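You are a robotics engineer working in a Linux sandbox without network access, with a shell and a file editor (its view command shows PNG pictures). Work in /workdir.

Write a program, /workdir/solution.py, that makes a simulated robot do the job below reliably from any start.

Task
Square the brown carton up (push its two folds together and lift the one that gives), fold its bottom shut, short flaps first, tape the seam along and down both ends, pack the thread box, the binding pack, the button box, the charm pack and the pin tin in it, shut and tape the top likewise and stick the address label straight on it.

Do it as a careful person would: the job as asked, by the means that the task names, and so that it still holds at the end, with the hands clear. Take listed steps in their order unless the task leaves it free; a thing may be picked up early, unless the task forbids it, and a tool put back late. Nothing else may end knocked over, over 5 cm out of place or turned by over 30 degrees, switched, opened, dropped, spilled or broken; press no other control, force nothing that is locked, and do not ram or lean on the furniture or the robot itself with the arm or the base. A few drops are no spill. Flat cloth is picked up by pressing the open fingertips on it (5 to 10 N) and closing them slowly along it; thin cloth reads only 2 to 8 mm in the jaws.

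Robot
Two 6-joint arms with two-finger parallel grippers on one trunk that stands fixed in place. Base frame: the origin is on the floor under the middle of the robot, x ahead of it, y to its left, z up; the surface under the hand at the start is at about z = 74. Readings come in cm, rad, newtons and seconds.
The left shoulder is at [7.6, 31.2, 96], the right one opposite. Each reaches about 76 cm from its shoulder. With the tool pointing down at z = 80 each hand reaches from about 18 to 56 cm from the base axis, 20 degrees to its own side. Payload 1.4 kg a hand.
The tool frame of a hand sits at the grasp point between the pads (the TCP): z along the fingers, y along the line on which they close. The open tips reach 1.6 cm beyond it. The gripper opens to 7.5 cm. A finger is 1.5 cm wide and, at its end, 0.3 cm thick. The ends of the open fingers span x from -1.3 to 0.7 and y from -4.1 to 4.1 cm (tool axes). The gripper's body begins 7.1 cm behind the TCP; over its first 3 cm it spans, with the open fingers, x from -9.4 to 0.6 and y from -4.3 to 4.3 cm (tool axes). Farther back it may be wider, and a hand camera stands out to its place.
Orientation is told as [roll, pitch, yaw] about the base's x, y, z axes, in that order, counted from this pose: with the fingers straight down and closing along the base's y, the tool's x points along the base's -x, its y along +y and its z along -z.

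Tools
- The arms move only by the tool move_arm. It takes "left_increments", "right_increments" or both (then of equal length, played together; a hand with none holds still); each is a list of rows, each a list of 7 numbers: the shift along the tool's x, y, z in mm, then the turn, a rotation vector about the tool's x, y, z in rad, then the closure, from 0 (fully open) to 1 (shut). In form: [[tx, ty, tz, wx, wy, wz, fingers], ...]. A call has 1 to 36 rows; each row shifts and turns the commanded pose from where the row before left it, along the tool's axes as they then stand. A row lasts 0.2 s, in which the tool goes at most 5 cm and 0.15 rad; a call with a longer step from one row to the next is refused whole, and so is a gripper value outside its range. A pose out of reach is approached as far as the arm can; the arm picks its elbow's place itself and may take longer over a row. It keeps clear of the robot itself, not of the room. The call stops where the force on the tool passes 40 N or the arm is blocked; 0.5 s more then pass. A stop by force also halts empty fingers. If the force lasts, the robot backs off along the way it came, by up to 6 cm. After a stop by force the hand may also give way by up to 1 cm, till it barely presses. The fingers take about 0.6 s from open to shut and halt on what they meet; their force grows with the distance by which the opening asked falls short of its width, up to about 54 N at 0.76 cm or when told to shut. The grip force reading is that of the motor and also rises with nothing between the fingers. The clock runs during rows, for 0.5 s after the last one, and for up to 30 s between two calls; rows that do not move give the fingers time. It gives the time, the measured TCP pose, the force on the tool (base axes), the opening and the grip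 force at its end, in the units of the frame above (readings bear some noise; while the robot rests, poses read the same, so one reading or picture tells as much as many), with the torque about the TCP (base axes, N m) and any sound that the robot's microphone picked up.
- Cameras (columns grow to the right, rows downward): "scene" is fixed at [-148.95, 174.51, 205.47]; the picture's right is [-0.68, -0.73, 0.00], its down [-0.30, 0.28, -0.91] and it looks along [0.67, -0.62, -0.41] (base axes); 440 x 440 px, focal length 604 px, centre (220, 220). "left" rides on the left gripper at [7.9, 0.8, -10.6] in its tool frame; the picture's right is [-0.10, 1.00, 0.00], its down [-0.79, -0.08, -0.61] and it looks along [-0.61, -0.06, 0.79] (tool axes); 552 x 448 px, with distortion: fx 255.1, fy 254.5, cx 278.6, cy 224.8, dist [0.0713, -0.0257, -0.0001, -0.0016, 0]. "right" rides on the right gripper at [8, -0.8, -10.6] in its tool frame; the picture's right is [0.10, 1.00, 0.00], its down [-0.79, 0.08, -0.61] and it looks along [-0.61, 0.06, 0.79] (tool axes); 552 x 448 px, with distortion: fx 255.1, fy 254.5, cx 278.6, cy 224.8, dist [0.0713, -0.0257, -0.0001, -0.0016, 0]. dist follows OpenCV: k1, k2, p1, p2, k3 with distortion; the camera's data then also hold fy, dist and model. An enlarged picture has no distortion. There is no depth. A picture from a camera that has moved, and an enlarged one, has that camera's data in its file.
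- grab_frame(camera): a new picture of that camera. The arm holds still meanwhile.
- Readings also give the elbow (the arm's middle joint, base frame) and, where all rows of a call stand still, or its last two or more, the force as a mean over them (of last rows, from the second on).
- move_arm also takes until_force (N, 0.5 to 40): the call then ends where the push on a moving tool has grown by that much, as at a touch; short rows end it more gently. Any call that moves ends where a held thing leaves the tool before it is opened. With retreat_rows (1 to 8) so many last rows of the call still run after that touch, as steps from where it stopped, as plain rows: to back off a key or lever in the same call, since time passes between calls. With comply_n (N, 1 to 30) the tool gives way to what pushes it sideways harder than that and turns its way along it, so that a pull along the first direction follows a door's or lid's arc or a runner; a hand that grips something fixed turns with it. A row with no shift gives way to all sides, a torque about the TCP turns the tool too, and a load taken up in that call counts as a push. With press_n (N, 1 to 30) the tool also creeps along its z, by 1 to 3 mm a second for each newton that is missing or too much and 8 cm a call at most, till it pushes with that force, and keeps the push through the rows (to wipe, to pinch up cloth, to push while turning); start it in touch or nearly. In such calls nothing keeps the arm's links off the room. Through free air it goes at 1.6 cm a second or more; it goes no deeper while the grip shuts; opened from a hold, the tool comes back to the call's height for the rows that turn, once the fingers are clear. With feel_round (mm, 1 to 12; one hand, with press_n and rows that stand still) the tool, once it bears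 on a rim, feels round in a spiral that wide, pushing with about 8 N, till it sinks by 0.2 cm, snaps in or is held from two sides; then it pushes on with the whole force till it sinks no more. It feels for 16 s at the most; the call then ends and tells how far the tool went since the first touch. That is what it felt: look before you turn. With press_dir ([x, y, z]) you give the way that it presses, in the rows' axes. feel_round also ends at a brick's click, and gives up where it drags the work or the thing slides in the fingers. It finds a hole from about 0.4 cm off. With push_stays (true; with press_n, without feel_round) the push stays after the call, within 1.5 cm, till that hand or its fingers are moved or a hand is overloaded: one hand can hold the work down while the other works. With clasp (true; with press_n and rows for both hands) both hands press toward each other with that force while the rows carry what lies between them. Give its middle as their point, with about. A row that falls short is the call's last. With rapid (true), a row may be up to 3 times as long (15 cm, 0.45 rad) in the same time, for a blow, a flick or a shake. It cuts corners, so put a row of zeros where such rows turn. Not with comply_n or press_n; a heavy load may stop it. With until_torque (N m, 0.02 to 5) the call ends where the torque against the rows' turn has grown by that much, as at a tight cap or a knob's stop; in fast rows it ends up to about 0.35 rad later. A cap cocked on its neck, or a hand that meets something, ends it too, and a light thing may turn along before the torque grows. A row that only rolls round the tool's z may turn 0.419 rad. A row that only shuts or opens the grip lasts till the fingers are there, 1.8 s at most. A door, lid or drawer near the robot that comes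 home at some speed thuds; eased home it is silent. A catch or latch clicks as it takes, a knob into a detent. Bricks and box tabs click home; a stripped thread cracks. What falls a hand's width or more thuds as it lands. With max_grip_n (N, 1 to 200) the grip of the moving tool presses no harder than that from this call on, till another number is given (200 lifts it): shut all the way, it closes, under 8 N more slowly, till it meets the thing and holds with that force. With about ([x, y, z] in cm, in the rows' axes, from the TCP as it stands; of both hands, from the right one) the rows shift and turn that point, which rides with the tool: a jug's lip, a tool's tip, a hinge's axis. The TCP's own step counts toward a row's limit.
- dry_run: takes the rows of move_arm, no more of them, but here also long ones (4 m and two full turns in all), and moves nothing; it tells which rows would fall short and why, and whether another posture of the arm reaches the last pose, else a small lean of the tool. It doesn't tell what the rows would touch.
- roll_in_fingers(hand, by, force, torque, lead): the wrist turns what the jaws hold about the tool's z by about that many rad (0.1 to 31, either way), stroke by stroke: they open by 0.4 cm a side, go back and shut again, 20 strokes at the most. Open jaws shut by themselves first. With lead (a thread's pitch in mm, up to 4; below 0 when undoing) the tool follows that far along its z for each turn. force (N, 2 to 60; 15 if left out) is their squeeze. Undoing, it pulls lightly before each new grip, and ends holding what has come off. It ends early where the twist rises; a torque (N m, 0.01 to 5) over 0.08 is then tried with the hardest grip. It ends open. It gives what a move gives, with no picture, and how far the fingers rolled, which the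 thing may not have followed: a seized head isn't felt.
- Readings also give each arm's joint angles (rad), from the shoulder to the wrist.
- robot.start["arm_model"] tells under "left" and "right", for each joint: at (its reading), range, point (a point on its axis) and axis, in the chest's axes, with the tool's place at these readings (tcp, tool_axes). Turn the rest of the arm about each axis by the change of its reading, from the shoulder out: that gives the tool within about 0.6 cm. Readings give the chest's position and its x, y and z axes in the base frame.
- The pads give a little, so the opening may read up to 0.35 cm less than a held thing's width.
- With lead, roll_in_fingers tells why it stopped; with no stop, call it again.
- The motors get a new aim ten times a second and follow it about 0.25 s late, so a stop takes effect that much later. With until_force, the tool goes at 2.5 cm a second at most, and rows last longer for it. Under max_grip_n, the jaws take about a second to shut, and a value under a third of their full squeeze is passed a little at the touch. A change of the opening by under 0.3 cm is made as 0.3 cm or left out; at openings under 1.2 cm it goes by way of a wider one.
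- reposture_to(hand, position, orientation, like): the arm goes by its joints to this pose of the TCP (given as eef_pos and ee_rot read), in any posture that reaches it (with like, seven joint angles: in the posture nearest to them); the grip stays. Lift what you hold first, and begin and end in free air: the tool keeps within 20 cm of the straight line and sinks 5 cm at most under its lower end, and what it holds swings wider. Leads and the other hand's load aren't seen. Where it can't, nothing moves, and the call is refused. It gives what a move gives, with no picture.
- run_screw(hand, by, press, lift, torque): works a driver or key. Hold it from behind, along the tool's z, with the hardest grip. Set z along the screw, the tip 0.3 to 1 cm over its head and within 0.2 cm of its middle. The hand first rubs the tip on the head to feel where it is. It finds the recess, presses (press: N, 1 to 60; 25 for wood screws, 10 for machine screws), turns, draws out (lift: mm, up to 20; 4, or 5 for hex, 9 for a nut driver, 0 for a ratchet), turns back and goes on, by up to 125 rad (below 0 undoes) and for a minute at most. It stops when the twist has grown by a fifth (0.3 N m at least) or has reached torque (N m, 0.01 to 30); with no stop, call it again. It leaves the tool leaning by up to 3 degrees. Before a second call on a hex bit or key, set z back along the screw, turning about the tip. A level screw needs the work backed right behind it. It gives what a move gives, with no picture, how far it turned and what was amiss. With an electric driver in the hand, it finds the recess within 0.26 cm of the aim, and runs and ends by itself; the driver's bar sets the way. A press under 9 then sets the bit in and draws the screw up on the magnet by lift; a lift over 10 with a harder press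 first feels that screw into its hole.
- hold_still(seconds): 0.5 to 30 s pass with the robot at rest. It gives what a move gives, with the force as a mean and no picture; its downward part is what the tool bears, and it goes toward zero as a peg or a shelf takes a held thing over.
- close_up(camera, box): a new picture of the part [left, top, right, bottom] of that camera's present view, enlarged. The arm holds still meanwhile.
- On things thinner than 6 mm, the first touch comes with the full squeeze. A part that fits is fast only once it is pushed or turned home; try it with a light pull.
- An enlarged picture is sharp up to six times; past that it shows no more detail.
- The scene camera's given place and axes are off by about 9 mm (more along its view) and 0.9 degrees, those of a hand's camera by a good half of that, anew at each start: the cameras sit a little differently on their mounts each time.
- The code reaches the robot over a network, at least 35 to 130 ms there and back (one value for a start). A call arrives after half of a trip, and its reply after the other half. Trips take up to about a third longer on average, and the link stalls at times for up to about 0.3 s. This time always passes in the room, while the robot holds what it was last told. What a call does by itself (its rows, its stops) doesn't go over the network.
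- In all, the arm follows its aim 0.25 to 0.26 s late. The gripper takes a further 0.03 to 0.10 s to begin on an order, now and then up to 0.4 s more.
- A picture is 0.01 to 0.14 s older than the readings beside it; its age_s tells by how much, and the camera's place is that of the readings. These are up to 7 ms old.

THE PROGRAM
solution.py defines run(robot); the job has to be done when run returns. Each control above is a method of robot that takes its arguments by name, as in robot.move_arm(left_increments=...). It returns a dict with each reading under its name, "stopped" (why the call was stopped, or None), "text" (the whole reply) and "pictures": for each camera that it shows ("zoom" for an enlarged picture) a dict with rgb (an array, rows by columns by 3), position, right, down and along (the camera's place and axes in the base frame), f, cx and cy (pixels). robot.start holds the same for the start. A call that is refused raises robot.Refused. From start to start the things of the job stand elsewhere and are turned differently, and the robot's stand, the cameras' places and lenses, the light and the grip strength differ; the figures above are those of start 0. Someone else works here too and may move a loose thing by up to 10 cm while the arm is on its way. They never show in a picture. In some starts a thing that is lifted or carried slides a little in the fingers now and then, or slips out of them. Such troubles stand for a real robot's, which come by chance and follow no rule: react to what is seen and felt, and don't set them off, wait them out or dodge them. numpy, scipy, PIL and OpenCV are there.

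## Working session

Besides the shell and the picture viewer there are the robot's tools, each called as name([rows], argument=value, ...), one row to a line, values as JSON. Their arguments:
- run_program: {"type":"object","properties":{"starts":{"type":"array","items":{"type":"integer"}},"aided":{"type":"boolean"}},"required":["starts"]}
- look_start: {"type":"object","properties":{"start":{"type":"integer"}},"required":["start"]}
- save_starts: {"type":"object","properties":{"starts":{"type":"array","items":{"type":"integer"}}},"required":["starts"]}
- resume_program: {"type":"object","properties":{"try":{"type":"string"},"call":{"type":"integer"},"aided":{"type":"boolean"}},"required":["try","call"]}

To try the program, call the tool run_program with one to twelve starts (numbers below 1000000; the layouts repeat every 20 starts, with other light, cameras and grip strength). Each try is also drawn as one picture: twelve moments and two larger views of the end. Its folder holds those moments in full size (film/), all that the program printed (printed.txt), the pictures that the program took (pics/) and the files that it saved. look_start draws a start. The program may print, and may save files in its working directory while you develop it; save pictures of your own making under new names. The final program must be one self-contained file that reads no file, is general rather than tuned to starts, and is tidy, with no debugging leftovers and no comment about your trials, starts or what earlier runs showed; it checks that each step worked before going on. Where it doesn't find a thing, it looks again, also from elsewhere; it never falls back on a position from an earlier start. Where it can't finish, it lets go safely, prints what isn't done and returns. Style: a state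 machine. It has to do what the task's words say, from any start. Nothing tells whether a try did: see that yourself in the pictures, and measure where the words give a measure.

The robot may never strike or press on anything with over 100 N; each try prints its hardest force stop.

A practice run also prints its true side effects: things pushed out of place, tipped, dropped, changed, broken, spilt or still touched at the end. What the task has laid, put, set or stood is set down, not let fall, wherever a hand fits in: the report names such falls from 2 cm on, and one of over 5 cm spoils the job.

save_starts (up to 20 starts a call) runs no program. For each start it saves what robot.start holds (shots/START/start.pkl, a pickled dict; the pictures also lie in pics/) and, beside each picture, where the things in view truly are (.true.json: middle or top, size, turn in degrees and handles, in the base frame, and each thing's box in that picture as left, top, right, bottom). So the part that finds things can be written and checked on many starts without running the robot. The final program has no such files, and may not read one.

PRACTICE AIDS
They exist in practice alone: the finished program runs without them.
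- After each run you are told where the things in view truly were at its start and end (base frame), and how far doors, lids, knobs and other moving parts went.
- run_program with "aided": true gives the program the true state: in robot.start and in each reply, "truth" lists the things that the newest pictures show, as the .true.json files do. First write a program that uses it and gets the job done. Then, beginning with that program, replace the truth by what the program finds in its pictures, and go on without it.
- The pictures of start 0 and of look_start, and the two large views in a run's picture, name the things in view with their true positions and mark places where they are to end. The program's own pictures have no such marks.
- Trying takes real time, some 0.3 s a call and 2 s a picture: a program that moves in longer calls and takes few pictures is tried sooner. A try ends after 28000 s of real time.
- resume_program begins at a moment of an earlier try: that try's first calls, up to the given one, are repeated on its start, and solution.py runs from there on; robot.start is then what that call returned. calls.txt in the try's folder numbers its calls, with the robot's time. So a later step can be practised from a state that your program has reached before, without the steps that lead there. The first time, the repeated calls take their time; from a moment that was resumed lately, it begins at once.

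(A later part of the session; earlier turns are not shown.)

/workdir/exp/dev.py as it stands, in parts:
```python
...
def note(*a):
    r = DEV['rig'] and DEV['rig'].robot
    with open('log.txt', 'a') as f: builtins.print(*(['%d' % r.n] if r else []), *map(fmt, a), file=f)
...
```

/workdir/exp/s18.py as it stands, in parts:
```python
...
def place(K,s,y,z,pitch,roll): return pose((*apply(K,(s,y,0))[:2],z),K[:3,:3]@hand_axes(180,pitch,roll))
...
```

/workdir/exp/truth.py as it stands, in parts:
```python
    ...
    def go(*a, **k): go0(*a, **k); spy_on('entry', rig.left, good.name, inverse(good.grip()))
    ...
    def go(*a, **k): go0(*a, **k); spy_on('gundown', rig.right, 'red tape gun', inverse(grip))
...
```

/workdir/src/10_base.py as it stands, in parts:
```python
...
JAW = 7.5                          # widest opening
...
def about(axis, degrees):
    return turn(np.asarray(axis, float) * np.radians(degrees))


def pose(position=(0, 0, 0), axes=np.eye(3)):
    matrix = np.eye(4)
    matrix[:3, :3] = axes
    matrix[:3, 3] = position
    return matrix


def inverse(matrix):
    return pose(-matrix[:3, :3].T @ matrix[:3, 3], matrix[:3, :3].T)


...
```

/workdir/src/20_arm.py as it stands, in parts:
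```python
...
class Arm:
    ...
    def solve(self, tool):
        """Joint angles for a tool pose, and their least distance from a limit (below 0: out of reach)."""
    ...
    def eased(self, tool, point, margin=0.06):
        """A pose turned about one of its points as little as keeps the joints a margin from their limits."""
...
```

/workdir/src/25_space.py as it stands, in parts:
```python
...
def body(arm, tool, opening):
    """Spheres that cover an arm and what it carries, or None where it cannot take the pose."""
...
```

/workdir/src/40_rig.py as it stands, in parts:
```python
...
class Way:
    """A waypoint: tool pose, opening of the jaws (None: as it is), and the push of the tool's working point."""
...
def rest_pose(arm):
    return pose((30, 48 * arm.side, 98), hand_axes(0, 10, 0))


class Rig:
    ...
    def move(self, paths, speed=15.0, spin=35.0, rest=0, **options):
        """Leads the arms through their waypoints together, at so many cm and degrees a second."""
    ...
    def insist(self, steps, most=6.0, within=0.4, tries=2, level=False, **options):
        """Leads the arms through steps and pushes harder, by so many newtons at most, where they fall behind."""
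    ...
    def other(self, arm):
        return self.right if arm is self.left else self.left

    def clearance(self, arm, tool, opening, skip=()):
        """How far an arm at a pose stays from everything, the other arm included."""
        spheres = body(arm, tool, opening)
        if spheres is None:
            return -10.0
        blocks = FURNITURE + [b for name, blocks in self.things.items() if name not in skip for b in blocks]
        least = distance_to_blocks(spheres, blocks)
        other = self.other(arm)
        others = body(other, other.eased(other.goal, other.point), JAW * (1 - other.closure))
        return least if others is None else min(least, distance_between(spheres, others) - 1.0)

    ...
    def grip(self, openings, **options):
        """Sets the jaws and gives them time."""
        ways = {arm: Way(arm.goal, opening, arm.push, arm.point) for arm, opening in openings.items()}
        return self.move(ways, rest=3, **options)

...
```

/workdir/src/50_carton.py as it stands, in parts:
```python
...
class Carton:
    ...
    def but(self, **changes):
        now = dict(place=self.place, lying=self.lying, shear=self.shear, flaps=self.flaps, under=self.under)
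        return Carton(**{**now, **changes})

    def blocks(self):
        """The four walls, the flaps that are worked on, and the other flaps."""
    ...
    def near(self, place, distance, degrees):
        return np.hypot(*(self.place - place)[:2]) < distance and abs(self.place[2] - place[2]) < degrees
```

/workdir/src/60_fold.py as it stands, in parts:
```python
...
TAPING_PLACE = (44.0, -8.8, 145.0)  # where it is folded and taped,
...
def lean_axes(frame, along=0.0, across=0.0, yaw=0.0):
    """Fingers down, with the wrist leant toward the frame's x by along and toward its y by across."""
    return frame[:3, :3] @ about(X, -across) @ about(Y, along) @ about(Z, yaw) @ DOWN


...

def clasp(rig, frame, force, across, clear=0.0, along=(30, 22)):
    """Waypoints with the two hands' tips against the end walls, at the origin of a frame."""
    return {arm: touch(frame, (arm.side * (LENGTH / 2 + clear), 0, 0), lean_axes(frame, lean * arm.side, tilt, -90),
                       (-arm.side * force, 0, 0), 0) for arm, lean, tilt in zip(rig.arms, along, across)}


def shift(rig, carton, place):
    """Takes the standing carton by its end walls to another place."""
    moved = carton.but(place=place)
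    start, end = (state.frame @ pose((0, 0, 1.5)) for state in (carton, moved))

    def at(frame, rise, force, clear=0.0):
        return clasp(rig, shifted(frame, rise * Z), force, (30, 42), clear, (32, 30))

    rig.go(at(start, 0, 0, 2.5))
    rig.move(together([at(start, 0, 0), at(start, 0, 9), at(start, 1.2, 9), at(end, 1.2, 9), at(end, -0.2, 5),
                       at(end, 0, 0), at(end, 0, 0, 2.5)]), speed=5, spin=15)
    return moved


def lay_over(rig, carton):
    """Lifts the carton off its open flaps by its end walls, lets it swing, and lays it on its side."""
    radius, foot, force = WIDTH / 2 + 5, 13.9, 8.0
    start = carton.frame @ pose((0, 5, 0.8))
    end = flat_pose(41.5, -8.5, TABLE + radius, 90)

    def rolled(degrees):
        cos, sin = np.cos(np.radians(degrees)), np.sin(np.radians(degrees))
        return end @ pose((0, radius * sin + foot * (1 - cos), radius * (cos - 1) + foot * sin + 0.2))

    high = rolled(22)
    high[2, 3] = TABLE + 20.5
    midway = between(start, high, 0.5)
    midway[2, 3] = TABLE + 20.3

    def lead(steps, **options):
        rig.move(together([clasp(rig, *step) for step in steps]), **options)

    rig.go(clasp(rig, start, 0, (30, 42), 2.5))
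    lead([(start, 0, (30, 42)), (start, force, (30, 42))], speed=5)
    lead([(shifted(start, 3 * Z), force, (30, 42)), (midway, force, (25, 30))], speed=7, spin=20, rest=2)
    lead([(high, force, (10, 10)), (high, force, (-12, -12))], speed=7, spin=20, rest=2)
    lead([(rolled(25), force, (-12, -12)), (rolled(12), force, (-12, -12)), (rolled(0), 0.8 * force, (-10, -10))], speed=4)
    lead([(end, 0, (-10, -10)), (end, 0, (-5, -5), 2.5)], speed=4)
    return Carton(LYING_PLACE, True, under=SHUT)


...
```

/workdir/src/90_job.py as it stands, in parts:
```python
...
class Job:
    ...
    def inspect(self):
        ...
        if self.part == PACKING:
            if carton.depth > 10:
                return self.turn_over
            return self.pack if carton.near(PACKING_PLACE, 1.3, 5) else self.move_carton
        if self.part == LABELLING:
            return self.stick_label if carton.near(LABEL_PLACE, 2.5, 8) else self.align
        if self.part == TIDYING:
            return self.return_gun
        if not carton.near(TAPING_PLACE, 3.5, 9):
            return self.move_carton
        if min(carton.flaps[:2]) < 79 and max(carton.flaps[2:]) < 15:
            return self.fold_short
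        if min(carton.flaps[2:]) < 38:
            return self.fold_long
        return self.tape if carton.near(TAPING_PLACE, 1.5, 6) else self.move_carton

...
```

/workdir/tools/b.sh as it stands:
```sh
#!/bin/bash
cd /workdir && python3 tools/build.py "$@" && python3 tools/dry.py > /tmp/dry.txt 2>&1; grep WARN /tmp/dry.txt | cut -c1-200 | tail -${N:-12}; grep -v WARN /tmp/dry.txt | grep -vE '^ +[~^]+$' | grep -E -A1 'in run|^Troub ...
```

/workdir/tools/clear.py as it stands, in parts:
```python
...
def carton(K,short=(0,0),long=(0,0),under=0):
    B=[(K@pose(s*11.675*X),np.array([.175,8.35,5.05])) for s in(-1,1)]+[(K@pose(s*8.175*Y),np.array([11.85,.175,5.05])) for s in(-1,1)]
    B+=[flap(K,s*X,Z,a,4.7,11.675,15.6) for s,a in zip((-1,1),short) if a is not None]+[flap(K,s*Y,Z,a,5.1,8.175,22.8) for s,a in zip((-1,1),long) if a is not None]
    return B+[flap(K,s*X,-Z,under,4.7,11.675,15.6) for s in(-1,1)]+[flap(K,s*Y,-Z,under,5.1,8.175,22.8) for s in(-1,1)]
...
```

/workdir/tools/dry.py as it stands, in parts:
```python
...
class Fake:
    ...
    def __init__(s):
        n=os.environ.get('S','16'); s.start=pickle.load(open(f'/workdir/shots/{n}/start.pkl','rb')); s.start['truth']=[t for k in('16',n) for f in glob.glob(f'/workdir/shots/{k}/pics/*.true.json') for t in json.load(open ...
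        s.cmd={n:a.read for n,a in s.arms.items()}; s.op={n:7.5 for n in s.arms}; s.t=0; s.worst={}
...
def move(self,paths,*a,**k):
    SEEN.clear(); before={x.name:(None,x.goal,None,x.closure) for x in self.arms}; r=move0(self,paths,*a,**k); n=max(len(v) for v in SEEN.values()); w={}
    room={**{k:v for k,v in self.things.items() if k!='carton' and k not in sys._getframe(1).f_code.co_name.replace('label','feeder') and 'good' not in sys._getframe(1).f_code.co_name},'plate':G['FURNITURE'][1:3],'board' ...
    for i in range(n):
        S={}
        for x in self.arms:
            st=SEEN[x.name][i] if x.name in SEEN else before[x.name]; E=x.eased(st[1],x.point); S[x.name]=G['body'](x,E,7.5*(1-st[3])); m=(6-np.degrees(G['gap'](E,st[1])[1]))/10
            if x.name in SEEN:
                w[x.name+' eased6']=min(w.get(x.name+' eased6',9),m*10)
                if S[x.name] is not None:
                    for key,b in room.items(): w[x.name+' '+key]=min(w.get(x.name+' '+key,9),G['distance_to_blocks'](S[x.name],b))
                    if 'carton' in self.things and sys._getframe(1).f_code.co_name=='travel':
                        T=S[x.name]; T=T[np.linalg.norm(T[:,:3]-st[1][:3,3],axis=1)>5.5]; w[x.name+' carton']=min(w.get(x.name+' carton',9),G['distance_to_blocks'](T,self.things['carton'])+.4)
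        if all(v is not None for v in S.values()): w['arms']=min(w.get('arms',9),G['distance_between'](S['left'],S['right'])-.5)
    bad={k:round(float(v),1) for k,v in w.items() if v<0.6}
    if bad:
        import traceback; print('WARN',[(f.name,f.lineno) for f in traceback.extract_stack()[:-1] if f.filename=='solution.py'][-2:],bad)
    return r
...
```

```bash
cd /workdir && cat exp/dev.py exp/truth.py tools/build.py tools/last.sh tools/lib.py tools/mont.py
```

```text
# ======== dev helpers
import builtins, pickle, os, time
np.set_printoptions(precision=2, suppress=True, linewidth=220)
STATES = "park_gun inspect align square stand move_carton fold_short fold_long tape turn_over pack stick_label return_gun".split()
DRY = globals().get('DRY', False); DEV = {'shot': 0, 'truth': {}, 'rig': None}
def fmt(a):
    if isinstance(a, (float, np.floating)): return '%.2f' % a
    if isinstance(a, (tuple, list, np.ndarray)) and np.ndim(a) == 1 and len(a) and not isinstance(a[0], str): return '(' + ' '.join('%.4g' % round(float(x), 2) for x in a) + ')'
    return str(a)
def note(*a):
    r = DEV['rig'] and DEV['rig'].robot
    with open('log.txt', 'a') as f: builtins.print(*(['%d' % r.n] if r else []), *map(fmt, a), file=f)
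def print(*a): note('PRINT', *a); builtins.print(*a)
class Spy:
    def __init__(s, robot): s._r = robot; s.start = robot.start; s.Refused = robot.Refused; s.n = 0; s.last = robot.start
    def __getattr__(s, name):
        f = getattr(s._r, name)
        def call(**k):
            r = f(**k); s.n += 1
            if r.get('truth') and r.get('pictures'): s.truth = {t['name']: t for t in r['truth']}; DEV['truth'].update(s.truth)
            if 'time_s' in r: s.last = r
            for line in r['text'].split('\n'):
                if line != 'heard: rip' and any(w in line for w in ('sound', 'heard', 'short', 'stopped', 'left the', 'slid', 'reach')): note('   !', line[:250])
            return r
        return call
_rig_init = Rig.__init__
def rig_init(self, robot):
    _rig_init(self, Spy(robot)); DEV['rig'] = self; DEV['scene'] = robot.start['pictures']['scene']
    DEV['truth'].update({t['name']: t for t in robot.start.get('truth') or []})
Rig.__init__ = rig_init
_look = Rig.look
def look(self, arm):
    if DRY: return None
    self.robot.truth = {}; v = _look(self, arm); v.truth = self.robot.truth; v.call = self.robot.n; v.tool = arm.now(); return v
Rig.look = look
def keep(kind, views, **more):
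    if DRY: return
    os.makedirs('k', exist_ok=True); out = []
    for v in views:
        d = {k: x for k, x in v.__dict__.items() if k not in ('arm', 'rgb') and not k.startswith('_') and k not in ('tones', 'features', 'hidden')}; d['side'] = v.arm.side; d['png'] = cv2.imencode('.png', v.rgb)[1]; out.append(d)
    pickle.dump(dict(views=out, **more), open('k/%03d_%s.pkl' % (DEV['rig'].robot.n, kind), 'wb'))
def shot(tag, centre=(42, -9, 84), size=24):
    if DRY: return
    v = View(DEV['scene']); c = np.array(centre, float); uv = v.project(c); h = min(220, max(37, v.focal[0] * size / np.linalg.norm(c - v.eye))); uv = np.clip(uv, h, 440 - h)
    r = DEV['rig'].robot.close_up(camera='scene', box=[int(uv[0] - h), int(uv[1] - h), int(uv[0] + h), int(uv[1] + h)])
    os.makedirs('s', exist_ok=True); cv2.imwrite('s/%03d_%s.png' % (DEV['rig'].robot.n, tag), r['pictures']['zoom']['rgb'][..., ::-1])
def seen(views):
    T = {}
    for v in views: T.update(getattr(v, 'truth', None) or {})
    return T
def true_carton(T, guess):
    """(Carton, residual) that fits the truth's plates, in the symmetry nearest to the guess"""
    P = {n[13:] or 'front wall': t for n, t in T.items() if n.startswith('brown carton') and 'inside' not in n}
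    if len(P) < 3: return None, 99
    best = None; wall = next((t['now'] if 'back' not in n else 180 - t['now'] for n, t in P.items() if n.endswith('wall') and 'now' in t), 90 - abs(guess.shear))
    for names, sign in ((('left', 'right', 'front', 'back'), 1), (('right', 'left', 'back', 'front'), 1), (('right', 'left', 'front', 'back'), -1), (('left', 'right', 'back', 'front'), -1)):
        ends = ('bottom', 'top')[::sign]; fl = [[P.get('%s %s flap' % (n, e), {}).get('now', g) for n, g in zip(names, gs)] for e, gs in zip(ends, (guess.flaps, guess.under))]
        keys = ['%s wall' % n for n in names] + ['%s %s flap' % (n, e) for e in ends for n in names]; idx = [i for i, k in enumerate(keys) if k in P]; C = np.array([P[keys[i]]['centre'] for i in idx])
        for lying in (guess.lying, not guess.lying):
            make = lambda p: Carton(p, lying, sign * (90 - wall), *fl)
            B = np.array([b[0][:3, 3] for b in make((0, 0, 0)).blocks()])[idx]; b, c = B - B.mean(0), C - C.mean(0)
            a = np.degrees(np.arctan2(np.sum(b[:, 0] * c[:, 1] - b[:, 1] * c[:, 0]), np.sum(b[:, :2] * c[:, :2]))); t = C.mean(0) - about(Z, a) @ B.mean(0)
            res = np.abs(B @ about(Z, a).T + (t[0], t[1], 0) - C).max(); a = guess.place[2] + wrap(a - guess.place[2])
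            cost = res + abs(a - guess.place[2]) / 100 + np.abs(np.array(fl[1]) - guess.under).max() / 100
            if best is None or cost < best[0]: best = (cost, make((t[0], t[1], a)), res)
    return best[1], best[2]
def tell(c): return '%s %s sh %.0f fl %s un %s' % ('lying' if c.lying else 'stands', fmt(c.place), c.shear, fmt(c.flaps.round()), fmt(c.under.round()))
def true_flat(t, guess, turns=1, offset=0):
    a = t['yaw'] + offset
    if guess is not None: a = heading(guess) + wrap(a - heading(guess), 360 / turns)
    return flat_pose(*t['centre'], a)
_travel = Rig.travel
def travel_dev(self, arm, way, speed):
    t0 = time.process_time(); ok = _travel(self, arm, way, speed); dt = time.process_time() - t0
    if not ok:
        def parts(tool):
            tool = arm.eased(tool, way.point); S = body(arm, tool, arm.opening)
            if S is None: return 'unreachable'
            o = self.other(arm); B = body(o, o.eased(o.goal, o.point), o.opening)
            D = {k: round(float(distance_to_blocks(S, b)), 1) for k, b in {**self.things, 'room': FURNITURE}.items()}
            return {k: d for k, d in D.items() if d < 3}, B is not None and round(float(distance_between(S, B)), 1)
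        note('   no way', arm.name, '%.1fs' % dt, 'from', parts(arm.goal), 'to', parts(way.tool))
    return ok
Rig.travel = travel_dev
def checkpoint(job):
    if DRY: return
    rig = job.rig; st = dict(arms=[a.__dict__ for a in rig.arms], things=rig.things, mat=rig.calibration.mat, scene=DEV['scene'] | {'rgb': np.zeros((440, 440, 3), np.uint8)}, n=rig.robot.n, truth=DEV['truth'],
        job={k: (v.__dict__ if isinstance(v, Carton) else v) for k, v in job.__dict__.items() if k != 'rig'})
    os.makedirs('cp', exist_ok=True); pickle.dump(st, open('cp/%d.pkl' % rig.robot.n, 'wb'))
def resume(robot):
    import base64, zlib
    st = pickle.loads(zlib.decompress(base64.b64decode(STATE))); rig = Rig.__new__(Rig); rig.robot = Spy(robot); rig.robot.n = st['n']; DEV.update(truth=st['truth'], rig=rig, scene=st['scene'])
    rig.left, rig.right = rig.arms = Arm.__new__(Arm), Arm.__new__(Arm)
    for a, d in zip(rig.arms, st['arms']): a.__dict__.update(d)
    rig.calibration = Calibration(rig.arms); rig.calibration.mat = st['mat']; rig.calibration.settled = True; rig.things = st['things']; rig.random = np.random.default_rng(0)
    if DRY: robot.cmd = {a.name: a.command for a in rig.arms}; robot.op = {a.name: a.opening for a in rig.arms}
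    job = Job.__new__(Job); job.__dict__.update(st['job']); job.rig = rig; job.carton = Carton.__new__(Carton); job.carton.__dict__.update(st['job']['carton']); return job
def wrap_state(name):
    f = getattr(Job, name)
    def state(self):
        if name != 'survey': checkpoint(self)
        return f(self)
    state.__name__ = name; setattr(Job, name, state)
for _n in STATES: wrap_state(_n)
def find_carton(views, expected):
    if DRY: return expected.but(place=DEV.get('place', expected.place)) if len(views) > 2 else expected
    c, res = true_carton(seen(views), expected)
    if res > 1: shot('odd'); c, res = true_carton({**seen(views), **DEV['rig'].robot.truth}, expected)
    keep('carton', views, guess=expected.__dict__, true=c.__dict__, res=res); note('carton', tell(c), 'res', res, 'off', c.place - expected.place)
    if res > 2: raise Trouble('carton odd')
    return c.but(under=expected.under)
def find_flat(kind, name, views, expected, turns, offset):
    t = (None if DRY else seen(views).get(name))
    if t is None: note('unseen', name); t = DEV['truth'][name]
    if DRY and expected is not None: return expected
    f = true_flat(t, expected, turns, offset); keep(kind, views if len(views) < 5 else [], guess=expected, true=f, name=name)
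    note(name, f[:3, 3], heading(f), 'tilt', t['tilt'], *(() if expected is None else ('off', f[:3, 3] - expected[:3, 3], wrap(heading(f) - heading(expected))))); return f
def find_gun(views, expected): return find_flat('gun', 'red tape gun', views, expected, 1, 0)
def find_label(views, expected): return find_flat('label', 'address label', views, expected, 1, 90)
def find_good(views, good, expected): return find_flat('good', good.name, views, expected, good.turns, 0)
def spy_on(tag, arm, name, own):
    """look and log where a held thing is in the hand"""
    if DRY: return
    v = DEV['rig'].look(arm); t = v.truth.get(name); keep(tag, [v], name=name, own=own)
    if t: F = arm.now() @ own; note('   held', tag, name, 'off', F[:3, :3].T @ (np.array(t['centre']) - F[:3, 3]), 'tilt', t['tilt'], 'yaw', wrap(t['yaw'] - heading(F), 90), arm.opening)
_take_good = take_good
def take_good(rig, good, tool): _take_good(rig, good, tool); spy_on('lifted', rig.left, good.name, inverse(good.grip()))
_put_good = put_good
def put_good(rig, good, carton):
    go0 = rig.go
    def go(*a, **k): go0(*a, **k); spy_on('entry', rig.left, good.name, inverse(good.grip()))
    rig.go = go
    try: _put_good(rig, good, carton)
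    finally: del rig.go
    if DRY: return
    v = rig.look(rig.left); keep('inside', [v], carton=carton.__dict__, name=good.name); c, res = true_carton(v.truth, carton); K = (c if res < 1 else carton).frame
    note('   inside', *[g.name.split()[0] + fmt(np.r_[apply(inverse(K), t['centre']), wrap(t['yaw'] - heading(K), 180), t['tilt']].round(1)) for g in GOODS for t in [v.truth.get(g.name)] if t and t['centre'][1] < 4], 'moved', K[:3, 3] - carton.frame[:3, 3])
_take_gun = take_gun
def take_gun(rig, frame, grip): _take_gun(rig, frame, grip); spy_on('gunup', rig.right, 'red tape gun', inverse(grip))
_lay_gun = lay_gun
def lay_gun(rig, frame, grip):
    go0 = rig.go
    def go(*a, **k): go0(*a, **k); spy_on('gundown', rig.right, 'red tape gun', inverse(grip))
    rig.go = go
    try: _lay_gun(rig, frame, grip)
    finally: del rig.go
_press_label = press_label
def press_label(rig, frame):
    _press_label(rig, frame)
    if DRY: return
    shot('label', frame[:3, 3], 16); t = DEV['truth']['address label']; note('   label', apply(inverse(frame), t['centre']), wrap(t['yaw'] + 90 - heading(frame)), t['foot_top_z'])
import sys,glob,re,os,base64,zlib
src=''.join(open(f).read() for f in sorted(glob.glob('/workdir/src/*.py')))
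extra=sys.argv[1:]
if extra: src+=''.join(open(f).read() for f in ['/workdir/exp/dev.py']+extra)
else: src=re.sub(r'(?m)^ *note\(.*\n','',src)
src=src.rstrip()+'\n'
if os.environ.get('CP'):
    run,n=os.environ['CP'].split(':'); f=glob.glob(f'/workdir/runs/{run}*/cp/{n}.pkl')[0]
    src+='\nSTATE=%r\n'%base64.b64encode(zlib.compress(open(f,'rb').read()))
compile(src,'solution.py','exec')
open('/workdir/solution.py','w').write(src)
#!/bin/bash
# usage: last.sh [cols scale] : show log of the last run and montage of its shots
D=$(ls -td /workdir/runs/*/ | head -1); echo $D
cut -c1-${W:-260} $D/log.txt | ${FILTER:-cat}; tail -5 $D/printed.txt
ls $D/s/*.png >/dev/null 2>&1 && python3 /workdir/tools/mont.py /workdir/v/a.png ${1:-5} ${2:-0.8} $(ls $D/s/*.png)
import glob,pickle,sys,os,time,json
for _f in sorted(glob.glob('/workdir/src/*.py')): exec(compile(open(_f).read(),_f,'exec'))
np.set_printoptions(precision=2,suppress=True,linewidth=220)
def start(s): return pickle.load(open(f'/workdir/shots/{s}/start.pkl','rb'))
def loadview(f):
    v=View.__new__(View); v.__dict__.update(pickle.load(open(f,'rb'))); return v
def ortho(v,x0,x1,y0,y1,z,res=30,grid=1):
    xs=np.arange(x0,x1,1/res); ys=np.arange(y1,y0,-1/res); P=np.stack([*np.meshgrid(xs,ys),np.full((len(ys),len(xs)),z)],-1)
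    uv=v.project(P).astype(np.float32); im=cv2.remap(v.rgb,uv[...,0],uv[...,1],cv2.INTER_CUBIC)[...,::-1].copy()
    for x in np.arange(np.ceil(x0),x1,grid):
        cv2.putText(im,'%g'%x,(int((x-x0)*res)-8,12),0,.35,(0,255,255))
        for y in np.arange(np.ceil(y0),y1,grid): cv2.circle(im,(int(round((x-x0)*res)),int(round((y1-y)*res))),1,(0,255,255),-1)
    for y in np.arange(np.ceil(y0),y1,grid): cv2.putText(im,'%g'%y,(0,int((y1-y)*res)+4),0,.35,(0,255,255))
    return im
def lastrun(): return max(glob.glob('/workdir/runs/*/'),key=os.path.getmtime)
def probe(arm,tool,op=0,blocks=()):
    q,m=arm.solve(tool); S=body(arm,tool,op)
    return f'{arm.name[0]} q{q} m{m:.2f}'+('' if S is None else f' furn {distance_to_blocks(S,FURNITURE):.1f}'+''.join(f' {distance_to_blocks(S,b):.1f}' for b in blocks))
def plane(v,F,u0,u1,w0,w1,res=30,axes=(0,1),off=0):
    us=np.arange(u0,u1,1/res); ws=np.arange(w1,w0,-1/res); U,W=np.meshgrid(us,ws); P=np.full(U.shape+(3,),float(off)); P[...,axes[0]]=U; P[...,axes[1]]=W
    uv=v.project(apply(F,P)).astype(np.float32); im=cv2.remap(v.rgb,uv[...,0],uv[...,1],cv2.INTER_CUBIC)[...,::-1].copy()
    for x in np.arange(np.ceil(u0),u1):
        cv2.putText(im,'%g'%x,(int((x-u0)*res)-8,12),0,.35,(0,255,255))
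        for y in np.arange(np.ceil(w0),w1): cv2.circle(im,(int(round((x-u0)*res)),int(round((w1-y)*res))),1,(255,255,0),-1)
    for y in np.arange(np.ceil(w0),w1): cv2.putText(im,'%g'%y,(0,int((w1-y)*res)+4),0,.35,(0,255,255))
    return im
import sys
from PIL import Image
def mont(files,out,cols,scale=1.0,crop=None,label=True):
    from PIL import ImageDraw
    ims=[]
    for f in files:
        im=Image.open(f).convert('RGB') if isinstance(f,str) else f
        if crop: im=im.crop(crop)
        im=im.resize((int(im.width*scale),int(im.height*scale)),Image.LANCZOS)
        if label and isinstance(f,str):
            d=ImageDraw.Draw(im); t='/'.join(f.split('/')[-3:]); d.rectangle([0,0,6*len(t)+4,11],fill=(0,0,0)); d.text((2,0),t,fill=(255,255,0))
        ims.append(im)
    w=max(i.width for i in ims);h=max(i.height for i in ims)
    rows=(len(ims)+cols-1)//cols
    M=Image.new('RGB',(w*cols,h*rows))
    for k,i in enumerate(ims): M.paste(i,((k%cols)*w,(k//cols)*h))
    M.save(out)
if __name__=='__main__':
    out=sys.argv[1];cols=int(sys.argv[2]);scale=float(sys.argv[3])
    fs=sys.argv[4:];crop=None
    if ',' in fs[0]: crop=tuple(int(x) for x in fs[0].split(','));fs=fs[1:]
    mont(fs,out,cols,scale,crop)
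```

```bash
cd /workdir && sed -i "s/for k in('16',n)/for k in('13',n)/" tools/dry.py && time N=40 tools/b.sh exp/truth.py; grep -E 'no way|PRINT|STATE' /tmp/dry/log.txt | cut -c1-250
```

```text
WARN [('take_gun', 1096), ('grip', 723)] {'right gun': -1.2}
WARN [('square', 1503), ('square_up', 896)] {'left pin tin': 0.1}
WARN [('square', 1503), ('square_up', 899)] {'left pin tin': 0.1}
WARN [('square', 1503), ('square_up', 900)] {'left pin tin': 0.1}
WARN [('travel_dev', 1661), ('travel', 703)] {'right eased6': 0.0}
WARN [('take_gun', 1096), ('grip', 723)] {'right gun': -1.2}
WARN [('take_good', 1267), ('grip', 723)] {'left thread box': -1.5}
WARN [('take_good', 1267), ('grip', 723)] {'left binding pack': -1.0}
WARN [('take_good', 1267), ('grip', 723)] {'left button box': -1.6}
WARN [('take_good', 1267), ('grip', 723)] {'left charm pack': -1.0}
WARN [('take_good', 1267), ('grip', 723)] {'left pin tin': -1.3}
    Job(robot).run()
  File "solution.py", line 1404, in run
    state = state()
--
TypeError: float() argument must be a string or a real number, not 'dict'
0 STATE 0 0 survey 1
7 STATE 0 5 park_gun 1
18 STATE 0 5 inspect 1
21 STATE 0 5 square 1
33 STATE 0 5 inspect 2
37 STATE 1 5 stand 1
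48 STATE 1 5 inspect 1
51 STATE 1 5 fold_short 1
67 STATE 1 5 inspect 2
71 STATE 1 5 fold_long 1
97 STATE 1 5 inspect 3
101 STATE 1 5 tape 1
155 STATE 2 5 inspect 1
159 STATE 2 5 turn_over 1
168 STATE 2 5 inspect 2
172 STATE 2 5 stand 1
182 STATE 2 5 inspect 3
185 STATE 2 5 pack 1
199 STATE 2 4 pack 1
214 STATE 2 3 pack 1
226 STATE 2 2 pack 1
238 STATE 2 1 pack 1
250 STATE 3 0 inspect 1
253 STATE 3 0 fold_short 1
269 STATE 3 0 inspect 2
273 STATE 3 0 fold_long 1
299 STATE 3 0 inspect 3
303 STATE 3 0 move_carton 1
real	0m10.231s
user	0m10.148s
sys	0m0.085s
```

```bash
cd /workdir && grep -v WARN /tmp/dry.txt | grep -vE '^ +[~^]+$' | tail -22 | cut -c1-200
```

```text
    Job(robot).run()
  File "solution.py", line 1404, in run
    state = state()
  File "solution.py", line 1689, in state
    return f(self)
  File "solution.py", line 1511, in move_carton
    self.expect(shift(self.rig, self.carton, PACKING_PLACE if self.part == PACKING else TAPING_PLACE))
  File "solution.py", line 959, in shift
    rig.go(at(start, 0, 0, 2.5))
  File "solution.py", line 714, in go
    done = next((arm for arm, way in waiting.items() if self.travel(arm, way, speed)), None)
  File "solution.py", line 714, in <genexpr>
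    done = next((arm for arm, way in waiting.items() if self.travel(arm, way, speed)), None)
  File "solution.py", line 1669, in travel_dev
    note('   no way', arm.name, '%.1fs' % dt, 'from', parts(arm.goal), 'to', parts(way.tool))
  File "solution.py", line 1599, in note
    with open('log.txt', 'a') as f: builtins.print(*(['%d' % r.n] if r else []), *map(fmt, a), file=f)
  File "solution.py", line 1595, in fmt
    if isinstance(a, (tuple, list, np.ndarray)) and np.ndim(a) == 1 and len(a) and not isinstance(a[0], str): return '(' + ' '.join('%.4g' % round(float(x), 2) for x in a) + ')'
  File "solution.py", line 1595, in <genexpr>
    if isinstance(a, (tuple, list, np.ndarray)) and np.ndim(a) == 1 and len(a) and not isinstance(a[0], str): return '(' + ' '.join('%.4g' % round(float(x), 2) for x in a) + ')'
TypeError: float() argument must be a string or a real number, not 'dict'
```

```bash
cd /workdir && sed -i "s/if isinstance(a, (tuple, list, np.ndarray)) and np.ndim(a) == 1 and len(a) and not isinstance(a\[0\], str)/if isinstance(a, (tuple, list, np.ndarray)) and len(a) and all(isinstance(x, (int, float, np.number)) for x in a)/" exp/dev.py && sed -i "s/room={\*\*{k:v for k,v in self.things.items() if k!='carton' and/room={**{k:v for k,v in self.things.items() if k!='carton' and sys._getframe(1).f_code.co_name!='grip' and/" tools/dry.py && time N=40 tools/b.sh exp/truth.py; grep -E 'no way|PRINT' /tmp/dry/log.txt | cut -c1-250;  tail -3 /tmp/dry/log.txt
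```

```text
WARN [('square', 1503), ('square_up', 896)] {'left pin tin': 0.1}
WARN [('square', 1503), ('square_up', 899)] {'left pin tin': 0.1}
WARN [('square', 1503), ('square_up', 900)] {'left pin tin': 0.1}
WARN [('travel_dev', 1661), ('travel', 703)] {'right eased6': 0.0}
Trouble in move_carton: no free way for the left hand.
Not done: shut and tape its top; stick the label on; put the gun back
dry ok, t=675
304    no way left 0.0s from ({}, 15.5) to ({'carton': 2.4, 'room': -2.0}, 13.6)
307    no way left 0.0s from ({}, 24.2) to ({'carton': 2.4, 'room': -2.0}, 17.1)
308    no way left 0.0s from ({}, 36.7) to ({'carton': 2.4, 'room': -2.0}, 25.4)
308 PRINT Trouble in move_carton: no free way for the left hand.
308 PRINT Not done: shut and tape its top; stick the label on; put the gun back
308    no way left 0.0s from ({}, 36.7) to ({'carton': 2.4, 'room': -2.0}, 25.4)
308 PRINT Trouble in move_carton: no free way for the left hand.
308 PRINT Not done: shut and tape its top; stick the label on; put the gun back
real	0m10.254s
user	0m10.321s
sys	0m0.065s
```

```bash
cd /workdir && python3 - <<'E'
import re
s=open('src/60_fold.py').read()
a=s.index('def shift(rig, carton, place):'); b=s.index('def lay_over(')
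s=s[:a]+s[b:]
new='''def shift(rig, carton, place):
    """Pinches a long flap of the standing carton and slides it to another place."""
    moved = carton.but(place=place)
    motion = moved.frame @ inverse(carton.frame)
    back = pose((0, 0, -5.5))

    def room(option):
        arm, tool = option
        tools = tool, tool @ back, motion @ tool, motion @ tool @ back
        reach = min(arm.solve(at)[1] for at in tools)
        return min(10 * reach, *(rig.clearance(arm, at, 3.5, skip=("carton",), alone=True) for at in tools), 3)

    grips = [(arm, flap @ pose((np.sign(lean) * 2, 2, 0), lean_axes(pose(axes=about(X, -90)), lean, 0, yaw)))
             for arm in rig.arms for flap, _ in carton.blocks()[7:5:-1] for lean in (35, -35, 50, -50, 15, -15)
             for yaw in (0, 180)]
    hand, tool = max(grips, key=room)
    note("shift", hand.name, room((hand, tool)), tool[:3, 3], tool[:3, 2])
    rig.go({hand: Way(tool @ back, 3.5), rig.other(hand): rest_pose(rig.other(hand))})
    rig.move({hand: tool}, speed=6)
    rig.grip({hand: 0}, max_grip_n=200)
    rig.insist([{hand: Way(motion @ tool)}], most=3, within=0.3, level=True, speed=4, spin=12)
    rig.grip({hand: 3.5})
    rig.move({hand: motion @ tool @ back})
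    return moved


'''
a=s.index('def clasp(rig')
s=s[:a]+new+s[a:]
open('src/60_fold.py','w').write(s)
s=open('src/40_rig.py').read()
s=s.replace('''    def clearance(self, arm, tool, opening, skip=()):
        """How far an arm at a pose stays from everything, the other arm included."""''','''    def clearance(self, arm, tool, opening, skip=(), alone=False):
        """How far an arm at a pose stays from the room and, unless it is taken to be alone, from the other arm."""''')
s=s.replace('''        others = body(other, other.eased(other.goal, other.point), JAW * (1 - other.closure))''','''        others = None if alone else body(other, other.eased(other.goal, other.point), JAW * (1 - other.closure))''')
open('src/40_rig.py','w').write(s)
s=open('src/90_job.py').read()
s=s.replace("return self.tape if carton.near(TAPING_PLACE, 1.5, 6) else self.move_carton","return self.tape if carton.place[0] > TAPING_PLACE[0] - 1.8 else self.move_carton")
s=s.replace('''        if not carton.near(TAPING_PLACE, 3.5, 9):''','''        if not carton.near(TAPING_PLACE, *((1.2, 4) if max(carton.flaps) < 15 else (3.5, 10))):''')
open('src/90_job.py','w').write(s)
E
time N=40 tools/b.sh exp/truth.py; grep -E 'no way|PRINT|shift' /tmp/dry/log.txt | cut -c1-250;  tail -3 /tmp/dry/log.txt
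```

```text
WARN [('square', 1515), ('square_up', 896)] {'left pin tin': 0.1}
WARN [('square', 1515), ('square_up', 899)] {'left pin tin': 0.1}
WARN [('square', 1515), ('square_up', 900)] {'left pin tin': 0.1}
WARN [('travel_dev', 1673), ('travel', 703)] {'right eased6': 0.0}
dry ok, t=1031
253 shift left 3 (45.16 0.88 90.38) (0.5 -0.29 -0.82)
424 STATE 5 0 return_gun 1
425 unseen red tape gun
429 gun 2.20
real	0m15.143s
user	0m15.164s
sys	0m0.064s
```

```bash
cd /workdir && for s in 9 5 2 1 3 6; do echo == $s; S=$s N=40 tools/b.sh exp/truth.py | grep -v 'eased6'; grep -E 'no way|PRINT' /tmp/dry/log.txt | cut -c1-250 | head -5; done
```

```text
== 9
dry ok, t=1050
== 5
WARN [('square', 1515), ('square_up', 896)] {'left pin tin': 0.1}
WARN [('square', 1515), ('square_up', 899)] {'left pin tin': 0.1}
WARN [('square', 1515), ('square_up', 900)] {'left pin tin': 0.1}
dry ok, t=1049
== 2
WARN [('square', 1515), ('square_up', 896)] {'left pin tin': 0.1}
WARN [('square', 1515), ('square_up', 899)] {'left pin tin': 0.1}
WARN [('square', 1515), ('square_up', 900)] {'left pin tin': 0.1}
dry ok, t=1055
== 1
WARN [('square', 1515), ('square_up', 896)] {'left pin tin': 0.2}
WARN [('square', 1515), ('square_up', 899)] {'left pin tin': 0.5}
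dry ok, t=1045
== 3
WARN [('square', 1515), ('square_up', 896)] {'left pin tin': 0.5}
dry ok, t=1047
== 6
WARN [('square', 1515), ('square_up', 896)] {'left pin tin': 0.1}
WARN [('square', 1515), ('square_up', 899)] {'left pin tin': 0.1}
WARN [('square', 1515), ('square_up', 900)] {'left pin tin': 0.1}
dry ok, t=1055
```

run_program(starts=[16,9,5,2], aided=true)

```text
start 16: the program ran to its end; ended at 1146 s after 539 calls; force stops 0; side effects: none; picture: runs/060_start16/film.png
truly, at the start (base frame, cm): brown carton middle [39.5, -8.5, 74.2], turned -90.0 degrees; thread box middle [56.0, 25.0, 76.1], turned -90.0 degrees; brown carton inside top [35.0, -8.5, 82.3], turned -90.0 degrees; binding pack middle [47.0, 25.0, 75.6], turned -90.0 degrees; button box middle [38.0, 26.0, 75.9], turned -90.0 degrees; charm pack middle [53.0, 14.3, 75.8], turned -90.0 degrees; pin tin middle [41.0, 14.5, 75.7], turned -90.0 degrees; address label middle [59.9, -31.0, 81.5], turned -90.0 degrees; brown carton front bottom flap middle [30.4, -8.5, 74.2], turned to 0.0 degrees (shut 90.0, open 0.0); brown carton left bottom flap middle [30.8, -5.0, 74.8], turned to 0.0 degrees (shut 90.0, open 0.0); brown carton left wall middle [39.5, -5.0, 74.8], turned to 2.0 degrees (shut 90.0, open 0.0); brown carton back bottom flap middle [30.4, -24.5, 75.1], turned to 0.0 degrees (shut 90.0, open 0.0); order board middle [47.0, 20.5, 74.3], turned -90.0 degrees; brown carton back wall middle [39.5, -24.5, 75.1], turned to 178.0 degrees (shut 90.0, open 0.0); brown carton right bottom flap middle [30.8, -28.0, 74.5], turned to -0.0 degrees (shut 90.0, open 0.0); brown carton right wall middle [39.5, -28.0, 74.5], turned to 2.0 degrees (shut 90.0, open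 0.0)
truly, at the end (base frame, cm): brown carton middle [43.7, 3.8, 79.2], turned -13.0 degrees; address label middle [41.0, -8.8, 84.5], turned -103.0 degrees; red tape gun middle [45.0, -47.1, 76.9], turned 0.0 degrees; order board middle [47.0, 20.5, 74.3], turned -90.0 degrees; brown carton back wall middle [40.1, -12.1, 79.2], turned to 90.5 degrees (shut 90.0, open 0.0); label feeder middle [62.5, -31.0, 77.7], turned -90.0 degrees; brown carton back top flap middle [41.0, -8.2, 84.3], turned to 90.3 degrees (shut 90.0, open 0.0)
truly, parts that move: brown carton front bottom flap turns from 90 (shut) to 0 (open) degrees: 0 at the start, -1.5 to 90.3 on the way, 90 at the end; brown carton left bottom flap turns from 90 (shut) to 0 (open) degrees: 0 at the start, 0 to 153 on the way, 89.7 at the end; brown carton left wall turns from 90 (shut) to 0 (open) degrees: 2 at the start, 2 to 93.8 on the way, 89.5 at the end; brown carton back bottom flap turns from 90 (shut) to 0 (open) degrees: 0 at the start, -2.9 to 90.4 on the way, 90 at the end; brown carton back wall turns from 90 (shut) to 0 (open) degrees: 178 at the start, 45 to 178 on the way, 90.5 at the end; brown carton right bottom flap turns from 90 (shut) to 0 (open) degrees: -0 at the start, -0 to 156.3 on the way, 89.7 at the end; brown carton right wall turns from 90 (shut) to 0 (open) degrees: 2 at the start, 2 to 135 on the way, 89.5 at the end; brown carton right top flap turns from 90 (shut) to 0 (open) degrees: -0 at the start, -0 to 143.6 on the way, 90 at the end

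start 9: the program ran to its end; ended at 177 s after 120 calls; force stops 0; side effects: none; picture: runs/060_start9/film.png
truly, at the start (base frame, cm): brown carton middle [36.2, -6.3, 74.2], turned -60.0 degrees; thread box middle [56.9, 27.2, 76.1], turned -90.0 degrees; brown carton inside top [32.4, -8.6, 82.3], turned -60.0 degrees; binding pack middle [47.9, 27.3, 75.6], turned -90.0 degrees; button box middle [38.9, 28.3, 75.9], turned -90.0 degrees; charm pack middle [53.9, 16.5, 75.8], turned -90.0 degrees; pin tin middle [41.9, 16.8, 75.7], turned -90.0 degrees; address label middle [61.9, -31.2, 81.5], turned -86.0 degrees; order board middle [47.9, 22.8, 74.3], turned -90.0 degrees; brown carton left top flap middle [42.0, 1.2, 74.8], turned to 0.0 degrees (shut 90.0, open 0.0); red tape gun middle [42.2, -48.0, 76.9], turned 0.0 degrees; brown carton left wall middle [34.4, -3.3, 74.8], turned to 2.0 degrees (shut 90.0, open 0.0); brown carton front top flap middle [44.1, -1.7, 74.2], turned to 0.0 degrees (shut 90.0, open 0.0); brown carton right bottom flap middle [38.5, -27.5, 74.5], turned to -0.0 degrees (shut 90.0, open 0.0); brown carton back bottom flap middle [36.4, -24.7, 75.1], turned to 0.0 degrees (shut 90.0, open 0.0); brown carton left bottom flap middle [26.9, -7.7, 74.8], turned to 0.0 degrees (shut 90.0, open 0.0)
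truly, at the end (base frame, cm): brown carton middle [36.6, -6.0, 74.2], turned -65.0 degrees; thread box middle [56.9, 27.2, 76.1], turned -90.0 degrees; brown carton inside top [32.5, -8.0, 82.3], turned -65.0 degrees; binding pack middle [47.9, 27.3, 75.6], turned -90.0 degrees; button box middle [38.9, 28.3, 75.9], turned -90.0 degrees; charm pack middle [53.9, 16.5, 75.8], turned -90.0 degrees; pin tin middle [41.9, 16.8, 75.7], turned -90.0 degrees; address label middle [61.9, -31.3, 81.5], turned -86.0 degrees; brown carton left wall middle [35.0, -2.9, 74.8], turned to 2.0 degrees (shut 90.0, open 0.0); brown carton back bottom flap middle [35.2, -24.4, 75.1], turned to 0.4 degrees (shut 90.0, open 0.0); brown carton left top flap middle [42.9, 0.9, 74.8], turned to 0.0 degrees (shut 90.0, open 0.0); brown carton left bottom flap middle [27.2, -6.6, 74.8], turned to 0.0 degrees (shut 90.0, open 0.0); brown carton front top flap middle [44.8, -2.1, 74.2], turned to 0.1 degrees (shut 90.0, open 0.0); brown carton front bottom flap middle [28.3, -10.0, 74.2], turned to 0.1 degrees (shut 90.0, open 0.0); brown carton back wall middle [43.4, -20.5, 75.1], turned to 178.0 degrees (shut 90.0, open 0.0); red tape gun middle [38.2, -54.3, 76.9], turned 41.0 degrees
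truly, parts that move: brown carton left top flap turns from 90 (shut) to 0 (open) degrees: 0 at the start, 0 to 0 on the way, 0 at the end; brown carton left wall turns from 90 (shut) to 0 (open) degrees: 2 at the start, 2 to 2 on the way, 2 at the end; brown carton front top flap turns from 90 (shut) to 0 (open) degrees: 0 at the start, 0 to 0.1 on the way, 0.1 at the end; brown carton right bottom flap turns from 90 (shut) to 0 (open) degrees: -0 at the start, -0 to -0 on the way, -0 at the end; brown carton back bottom flap turns from 90 (shut) to 0 (open) degrees: 0 at the start, 0 to 0.4 on the way, 0.4 at the end; brown carton left bottom flap turns from 90 (shut) to 0 (open) degrees: 0 at the start, 0 to 0 on the way, 0 at the end; brown carton back wall turns from 90 (shut) to 0 (open) degrees: 178 at the start, 178 to 178 on the way, 178 at the end; brown carton front bottom flap turns from 90 (shut) to 0 (open) degrees: 0 at the start, 0 to 0.1 on the way, 0.1 at the end
Not done: square the carton; shut and tape its bottom; pack it; shut and tape its top; stick the label on; put the gun back

start 5: the program ran to its end; ended at 1165 s after 555 calls; force stops 0; side effects: pin tin was let fall 3 cm into its place; picture: runs/060_start5/film.png
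truly, at the start (base frame, cm): brown carton middle [43.6, -6.7, 74.2], turned -124.0 degrees; thread box middle [56.0, 25.0, 76.1], turned -90.0 degrees; brown carton inside top [39.9, -4.2, 82.3], turned -124.0 degrees; binding pack middle [47.0, 25.0, 75.6], turned -90.0 degrees; button box middle [38.0, 26.0, 75.9], turned -90.0 degrees; charm pack middle [53.0, 14.3, 75.8], turned -90.0 degrees; pin tin middle [41.0, 14.5, 75.7], turned -90.0 degrees; address label middle [57.5, -28.7, 81.5], turned -94.0 degrees; brown carton back bottom flap middle [27.0, -14.8, 75.1], turned to 0.0 degrees (shut 90.0, open 0.0); order board middle [47.0, 20.5, 74.3], turned -90.0 degrees; brown carton back wall middle [34.5, -19.9, 75.1], turned to 178.0 degrees (shut 90.0, open 0.0); brown carton right bottom flap middle [25.4, -17.9, 74.5], turned to -0.0 degrees (shut 90.0, open 0.0); brown carton front bottom flap middle [36.1, -1.6, 74.2], turned to 0.0 degrees (shut 90.0, open 0.0); brown carton left bottom flap middle [38.4, 1.1, 74.8], turned to 0.0 degrees (shut 90.0, open 0.0); brown carton left wall middle [45.6, -3.8, 74.8], turned to 2.0 degrees (shut 90.0, open 0.0); brown carton back top flap middle [42.1, -25.1, 75.1], turned to 0.0 degrees (shut 90.0, open 0.0)
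truly, at the end (base frame, cm): brown carton middle [43.4, 3.7, 79.2], turned -11.0 degrees; address label middle [41.3, -8.4, 84.5], turned -101.0 degrees; red tape gun middle [44.4, -49.0, 76.9], turned 0.0 degrees; order board middle [47.0, 20.5, 74.3], turned -90.0 degrees; label feeder middle [60.1, -28.8, 77.7], turned -94.0 degrees; brown carton back wall middle [40.7, -12.5, 79.2], turned to 91.8 degrees (shut 90.0, open 0.0); brown carton back top flap middle [41.5, -8.5, 84.3], turned to 90.3 degrees (shut 90.0, open 0.0)
truly, parts that move: brown carton back bottom flap turns from 90 (shut) to 0 (open) degrees: 0 at the start, -2.8 to 90.3 on the way, 90 at the end; brown carton back wall turns from 90 (shut) to 0 (open) degrees: 178 at the start, 45 to 178 on the way, 91.8 at the end; brown carton right bottom flap turns from 90 (shut) to 0 (open) degrees: -0 at the start, -0 to 152.1 on the way, 89.7 at the end; brown carton front bottom flap turns from 90 (shut) to 0 (open) degrees: 0 at the start, -0.5 to 90.3 on the way, 90 at the end; brown carton left bottom flap turns from 90 (shut) to 0 (open) degrees: 0 at the start, 0 to 151.7 on the way, 89.7 at the end; brown carton left wall turns from 90 (shut) to 0 (open) degrees: 2 at the start, 2 to 135 on the way, 88.2 at the end; brown carton back top flap turns from 90 (shut) to 0 (open) degrees: 0 at the start, -0.1 to 90.4 on the way, 90.3 at the end; brown carton right top flap turns from 90 (shut) to 0 (open) degrees: -0 at the start, -0 to 143.5 on the way, 90 at the end

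start 2: the program ran to its end; ended at 243 s after 143 calls; force stops 0; side effects: none; picture: runs/060_start2/film.png
truly, at the start (base frame, cm): brown carton middle [41.9, -9.5, 74.2], turned -107.0 degrees; thread box middle [56.3, 24.6, 76.1], turned -89.0 degrees; brown carton inside top [37.6, -8.2, 82.3], turned -107.0 degrees; binding pack middle [47.3, 24.5, 75.6], turned -89.0 degrees; button box middle [38.3, 25.4, 75.9], turned -89.0 degrees; charm pack middle [53.4, 13.9, 75.8], turned -89.0 degrees; pin tin middle [41.4, 14.0, 75.7], turned -89.0 degrees; address label middle [62.1, -31.2, 81.5], turned -104.0 degrees; order board middle [47.4, 20.0, 74.3], turned -89.0 degrees; brown carton front bottom flap middle [33.2, -6.8, 74.2], turned to 0.0 degrees (shut 90.0, open 0.0); brown carton left bottom flap middle [34.6, -3.6, 74.8], turned to 0.0 degrees (shut 90.0, open 0.0); brown carton back bottom flap middle [28.5, -22.1, 75.1], turned to 0.0 degrees (shut 90.0, open 0.0); brown carton left wall middle [42.9, -6.2, 74.8], turned to 2.0 degrees (shut 90.0, open 0.0); brown carton back wall middle [37.2, -24.8, 75.1], turned to 178.0 degrees (shut 90.0, open 0.0); brown carton left top flap middle [51.3, -8.8, 74.8], turned to 0.0 degrees (shut 90.0, open 0.0); brown carton front top flap middle [50.6, -12.2, 74.2], turned to 0.0 degrees (shut 90.0, open 0.0)
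truly, at the end (base frame, cm): brown carton middle [39.3, -13.7, 87.1], turned -35.0 degrees; thread box middle [56.3, 24.6, 76.1], turned -89.0 degrees; binding pack middle [47.3, 24.5, 75.6], turned -89.0 degrees; button box middle [38.3, 25.4, 75.9], turned -89.0 degrees; charm pack middle [53.4, 13.9, 75.8], turned -89.0 degrees; pin tin middle [41.4, 14.0, 75.7], turned -89.0 degrees; address label middle [62.1, -31.2, 81.5], turned -104.0 degrees; brown carton left bottom flap middle [35.2, -1.0, 95.9], turned to 0.0 degrees (shut 90.0, open 0.0); brown carton front bottom flap middle [39.4, -13.7, 96.3], turned to 0.1 degrees (shut 90.0, open 0.0); brown carton left wall middle [35.2, -1.0, 87.1], turned to 82.3 degrees (shut 90.0, open 0.0); brown carton back bottom flap middle [50.3, -1.6, 96.3], turned to 1.2 degrees (shut 90.0, open 0.0); brown carton back wall middle [50.3, -1.5, 87.1], turned to 97.7 degrees (shut 90.0, open 0.0); brown carton right bottom flap middle [54.4, -14.3, 95.9], turned to 0.0 degrees (shut 90.0, open 0.0); brown carton left top flap middle [35.2, -1.0, 78.4], turned to 0.0 degrees (shut 90.0, open 0.0); brown carton front top flap middle [39.4, -13.6, 78.0], turned to 1.2 degrees (shut 90.0, open 0.0); brown carton right wall middle [54.4, -14.3, 87.1], turned to 82.3 degrees (shut 90.0, open 0.0)
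truly, parts that move: brown carton front bottom flap turns from 90 (shut) to 0 (open) degrees: 0 at the start, 0 to 0.1 on the way, 0.1 at the end; brown carton left bottom flap turns from 90 (shut) to 0 (open) degrees: 0 at the start, 0 to 0 on the way, 0 at the end; brown carton back bottom flap turns from 90 (shut) to 0 (open) degrees: 0 at the start, -2.9 to 1.2 on the way, 1.2 at the end; brown carton left wall turns from 90 (shut) to 0 (open) degrees: 2 at the start, 2 to 135 on the way, 82.3 at the end; brown carton back wall turns from 90 (shut) to 0 (open) degrees: 178 at the start, 45 to 178 on the way, 97.7 at the end; brown carton left top flap turns from 90 (shut) to 0 (open) degrees: 0 at the start, 0 to 0 on the way, 0 at the end; brown carton front top flap turns from 90 (shut) to 0 (open) degrees: 0 at the start, 0 to 1.3 on the way, 1.2 at the end; brown carton back top flap turns from 90 (shut) to 0 (open) degrees: 0 at the start, 0 to 0.5 on the way, 0.2 at the end
Not done: shut and tape its bottom; pack it; shut and tape its top; stick the label on; put the gun back
```

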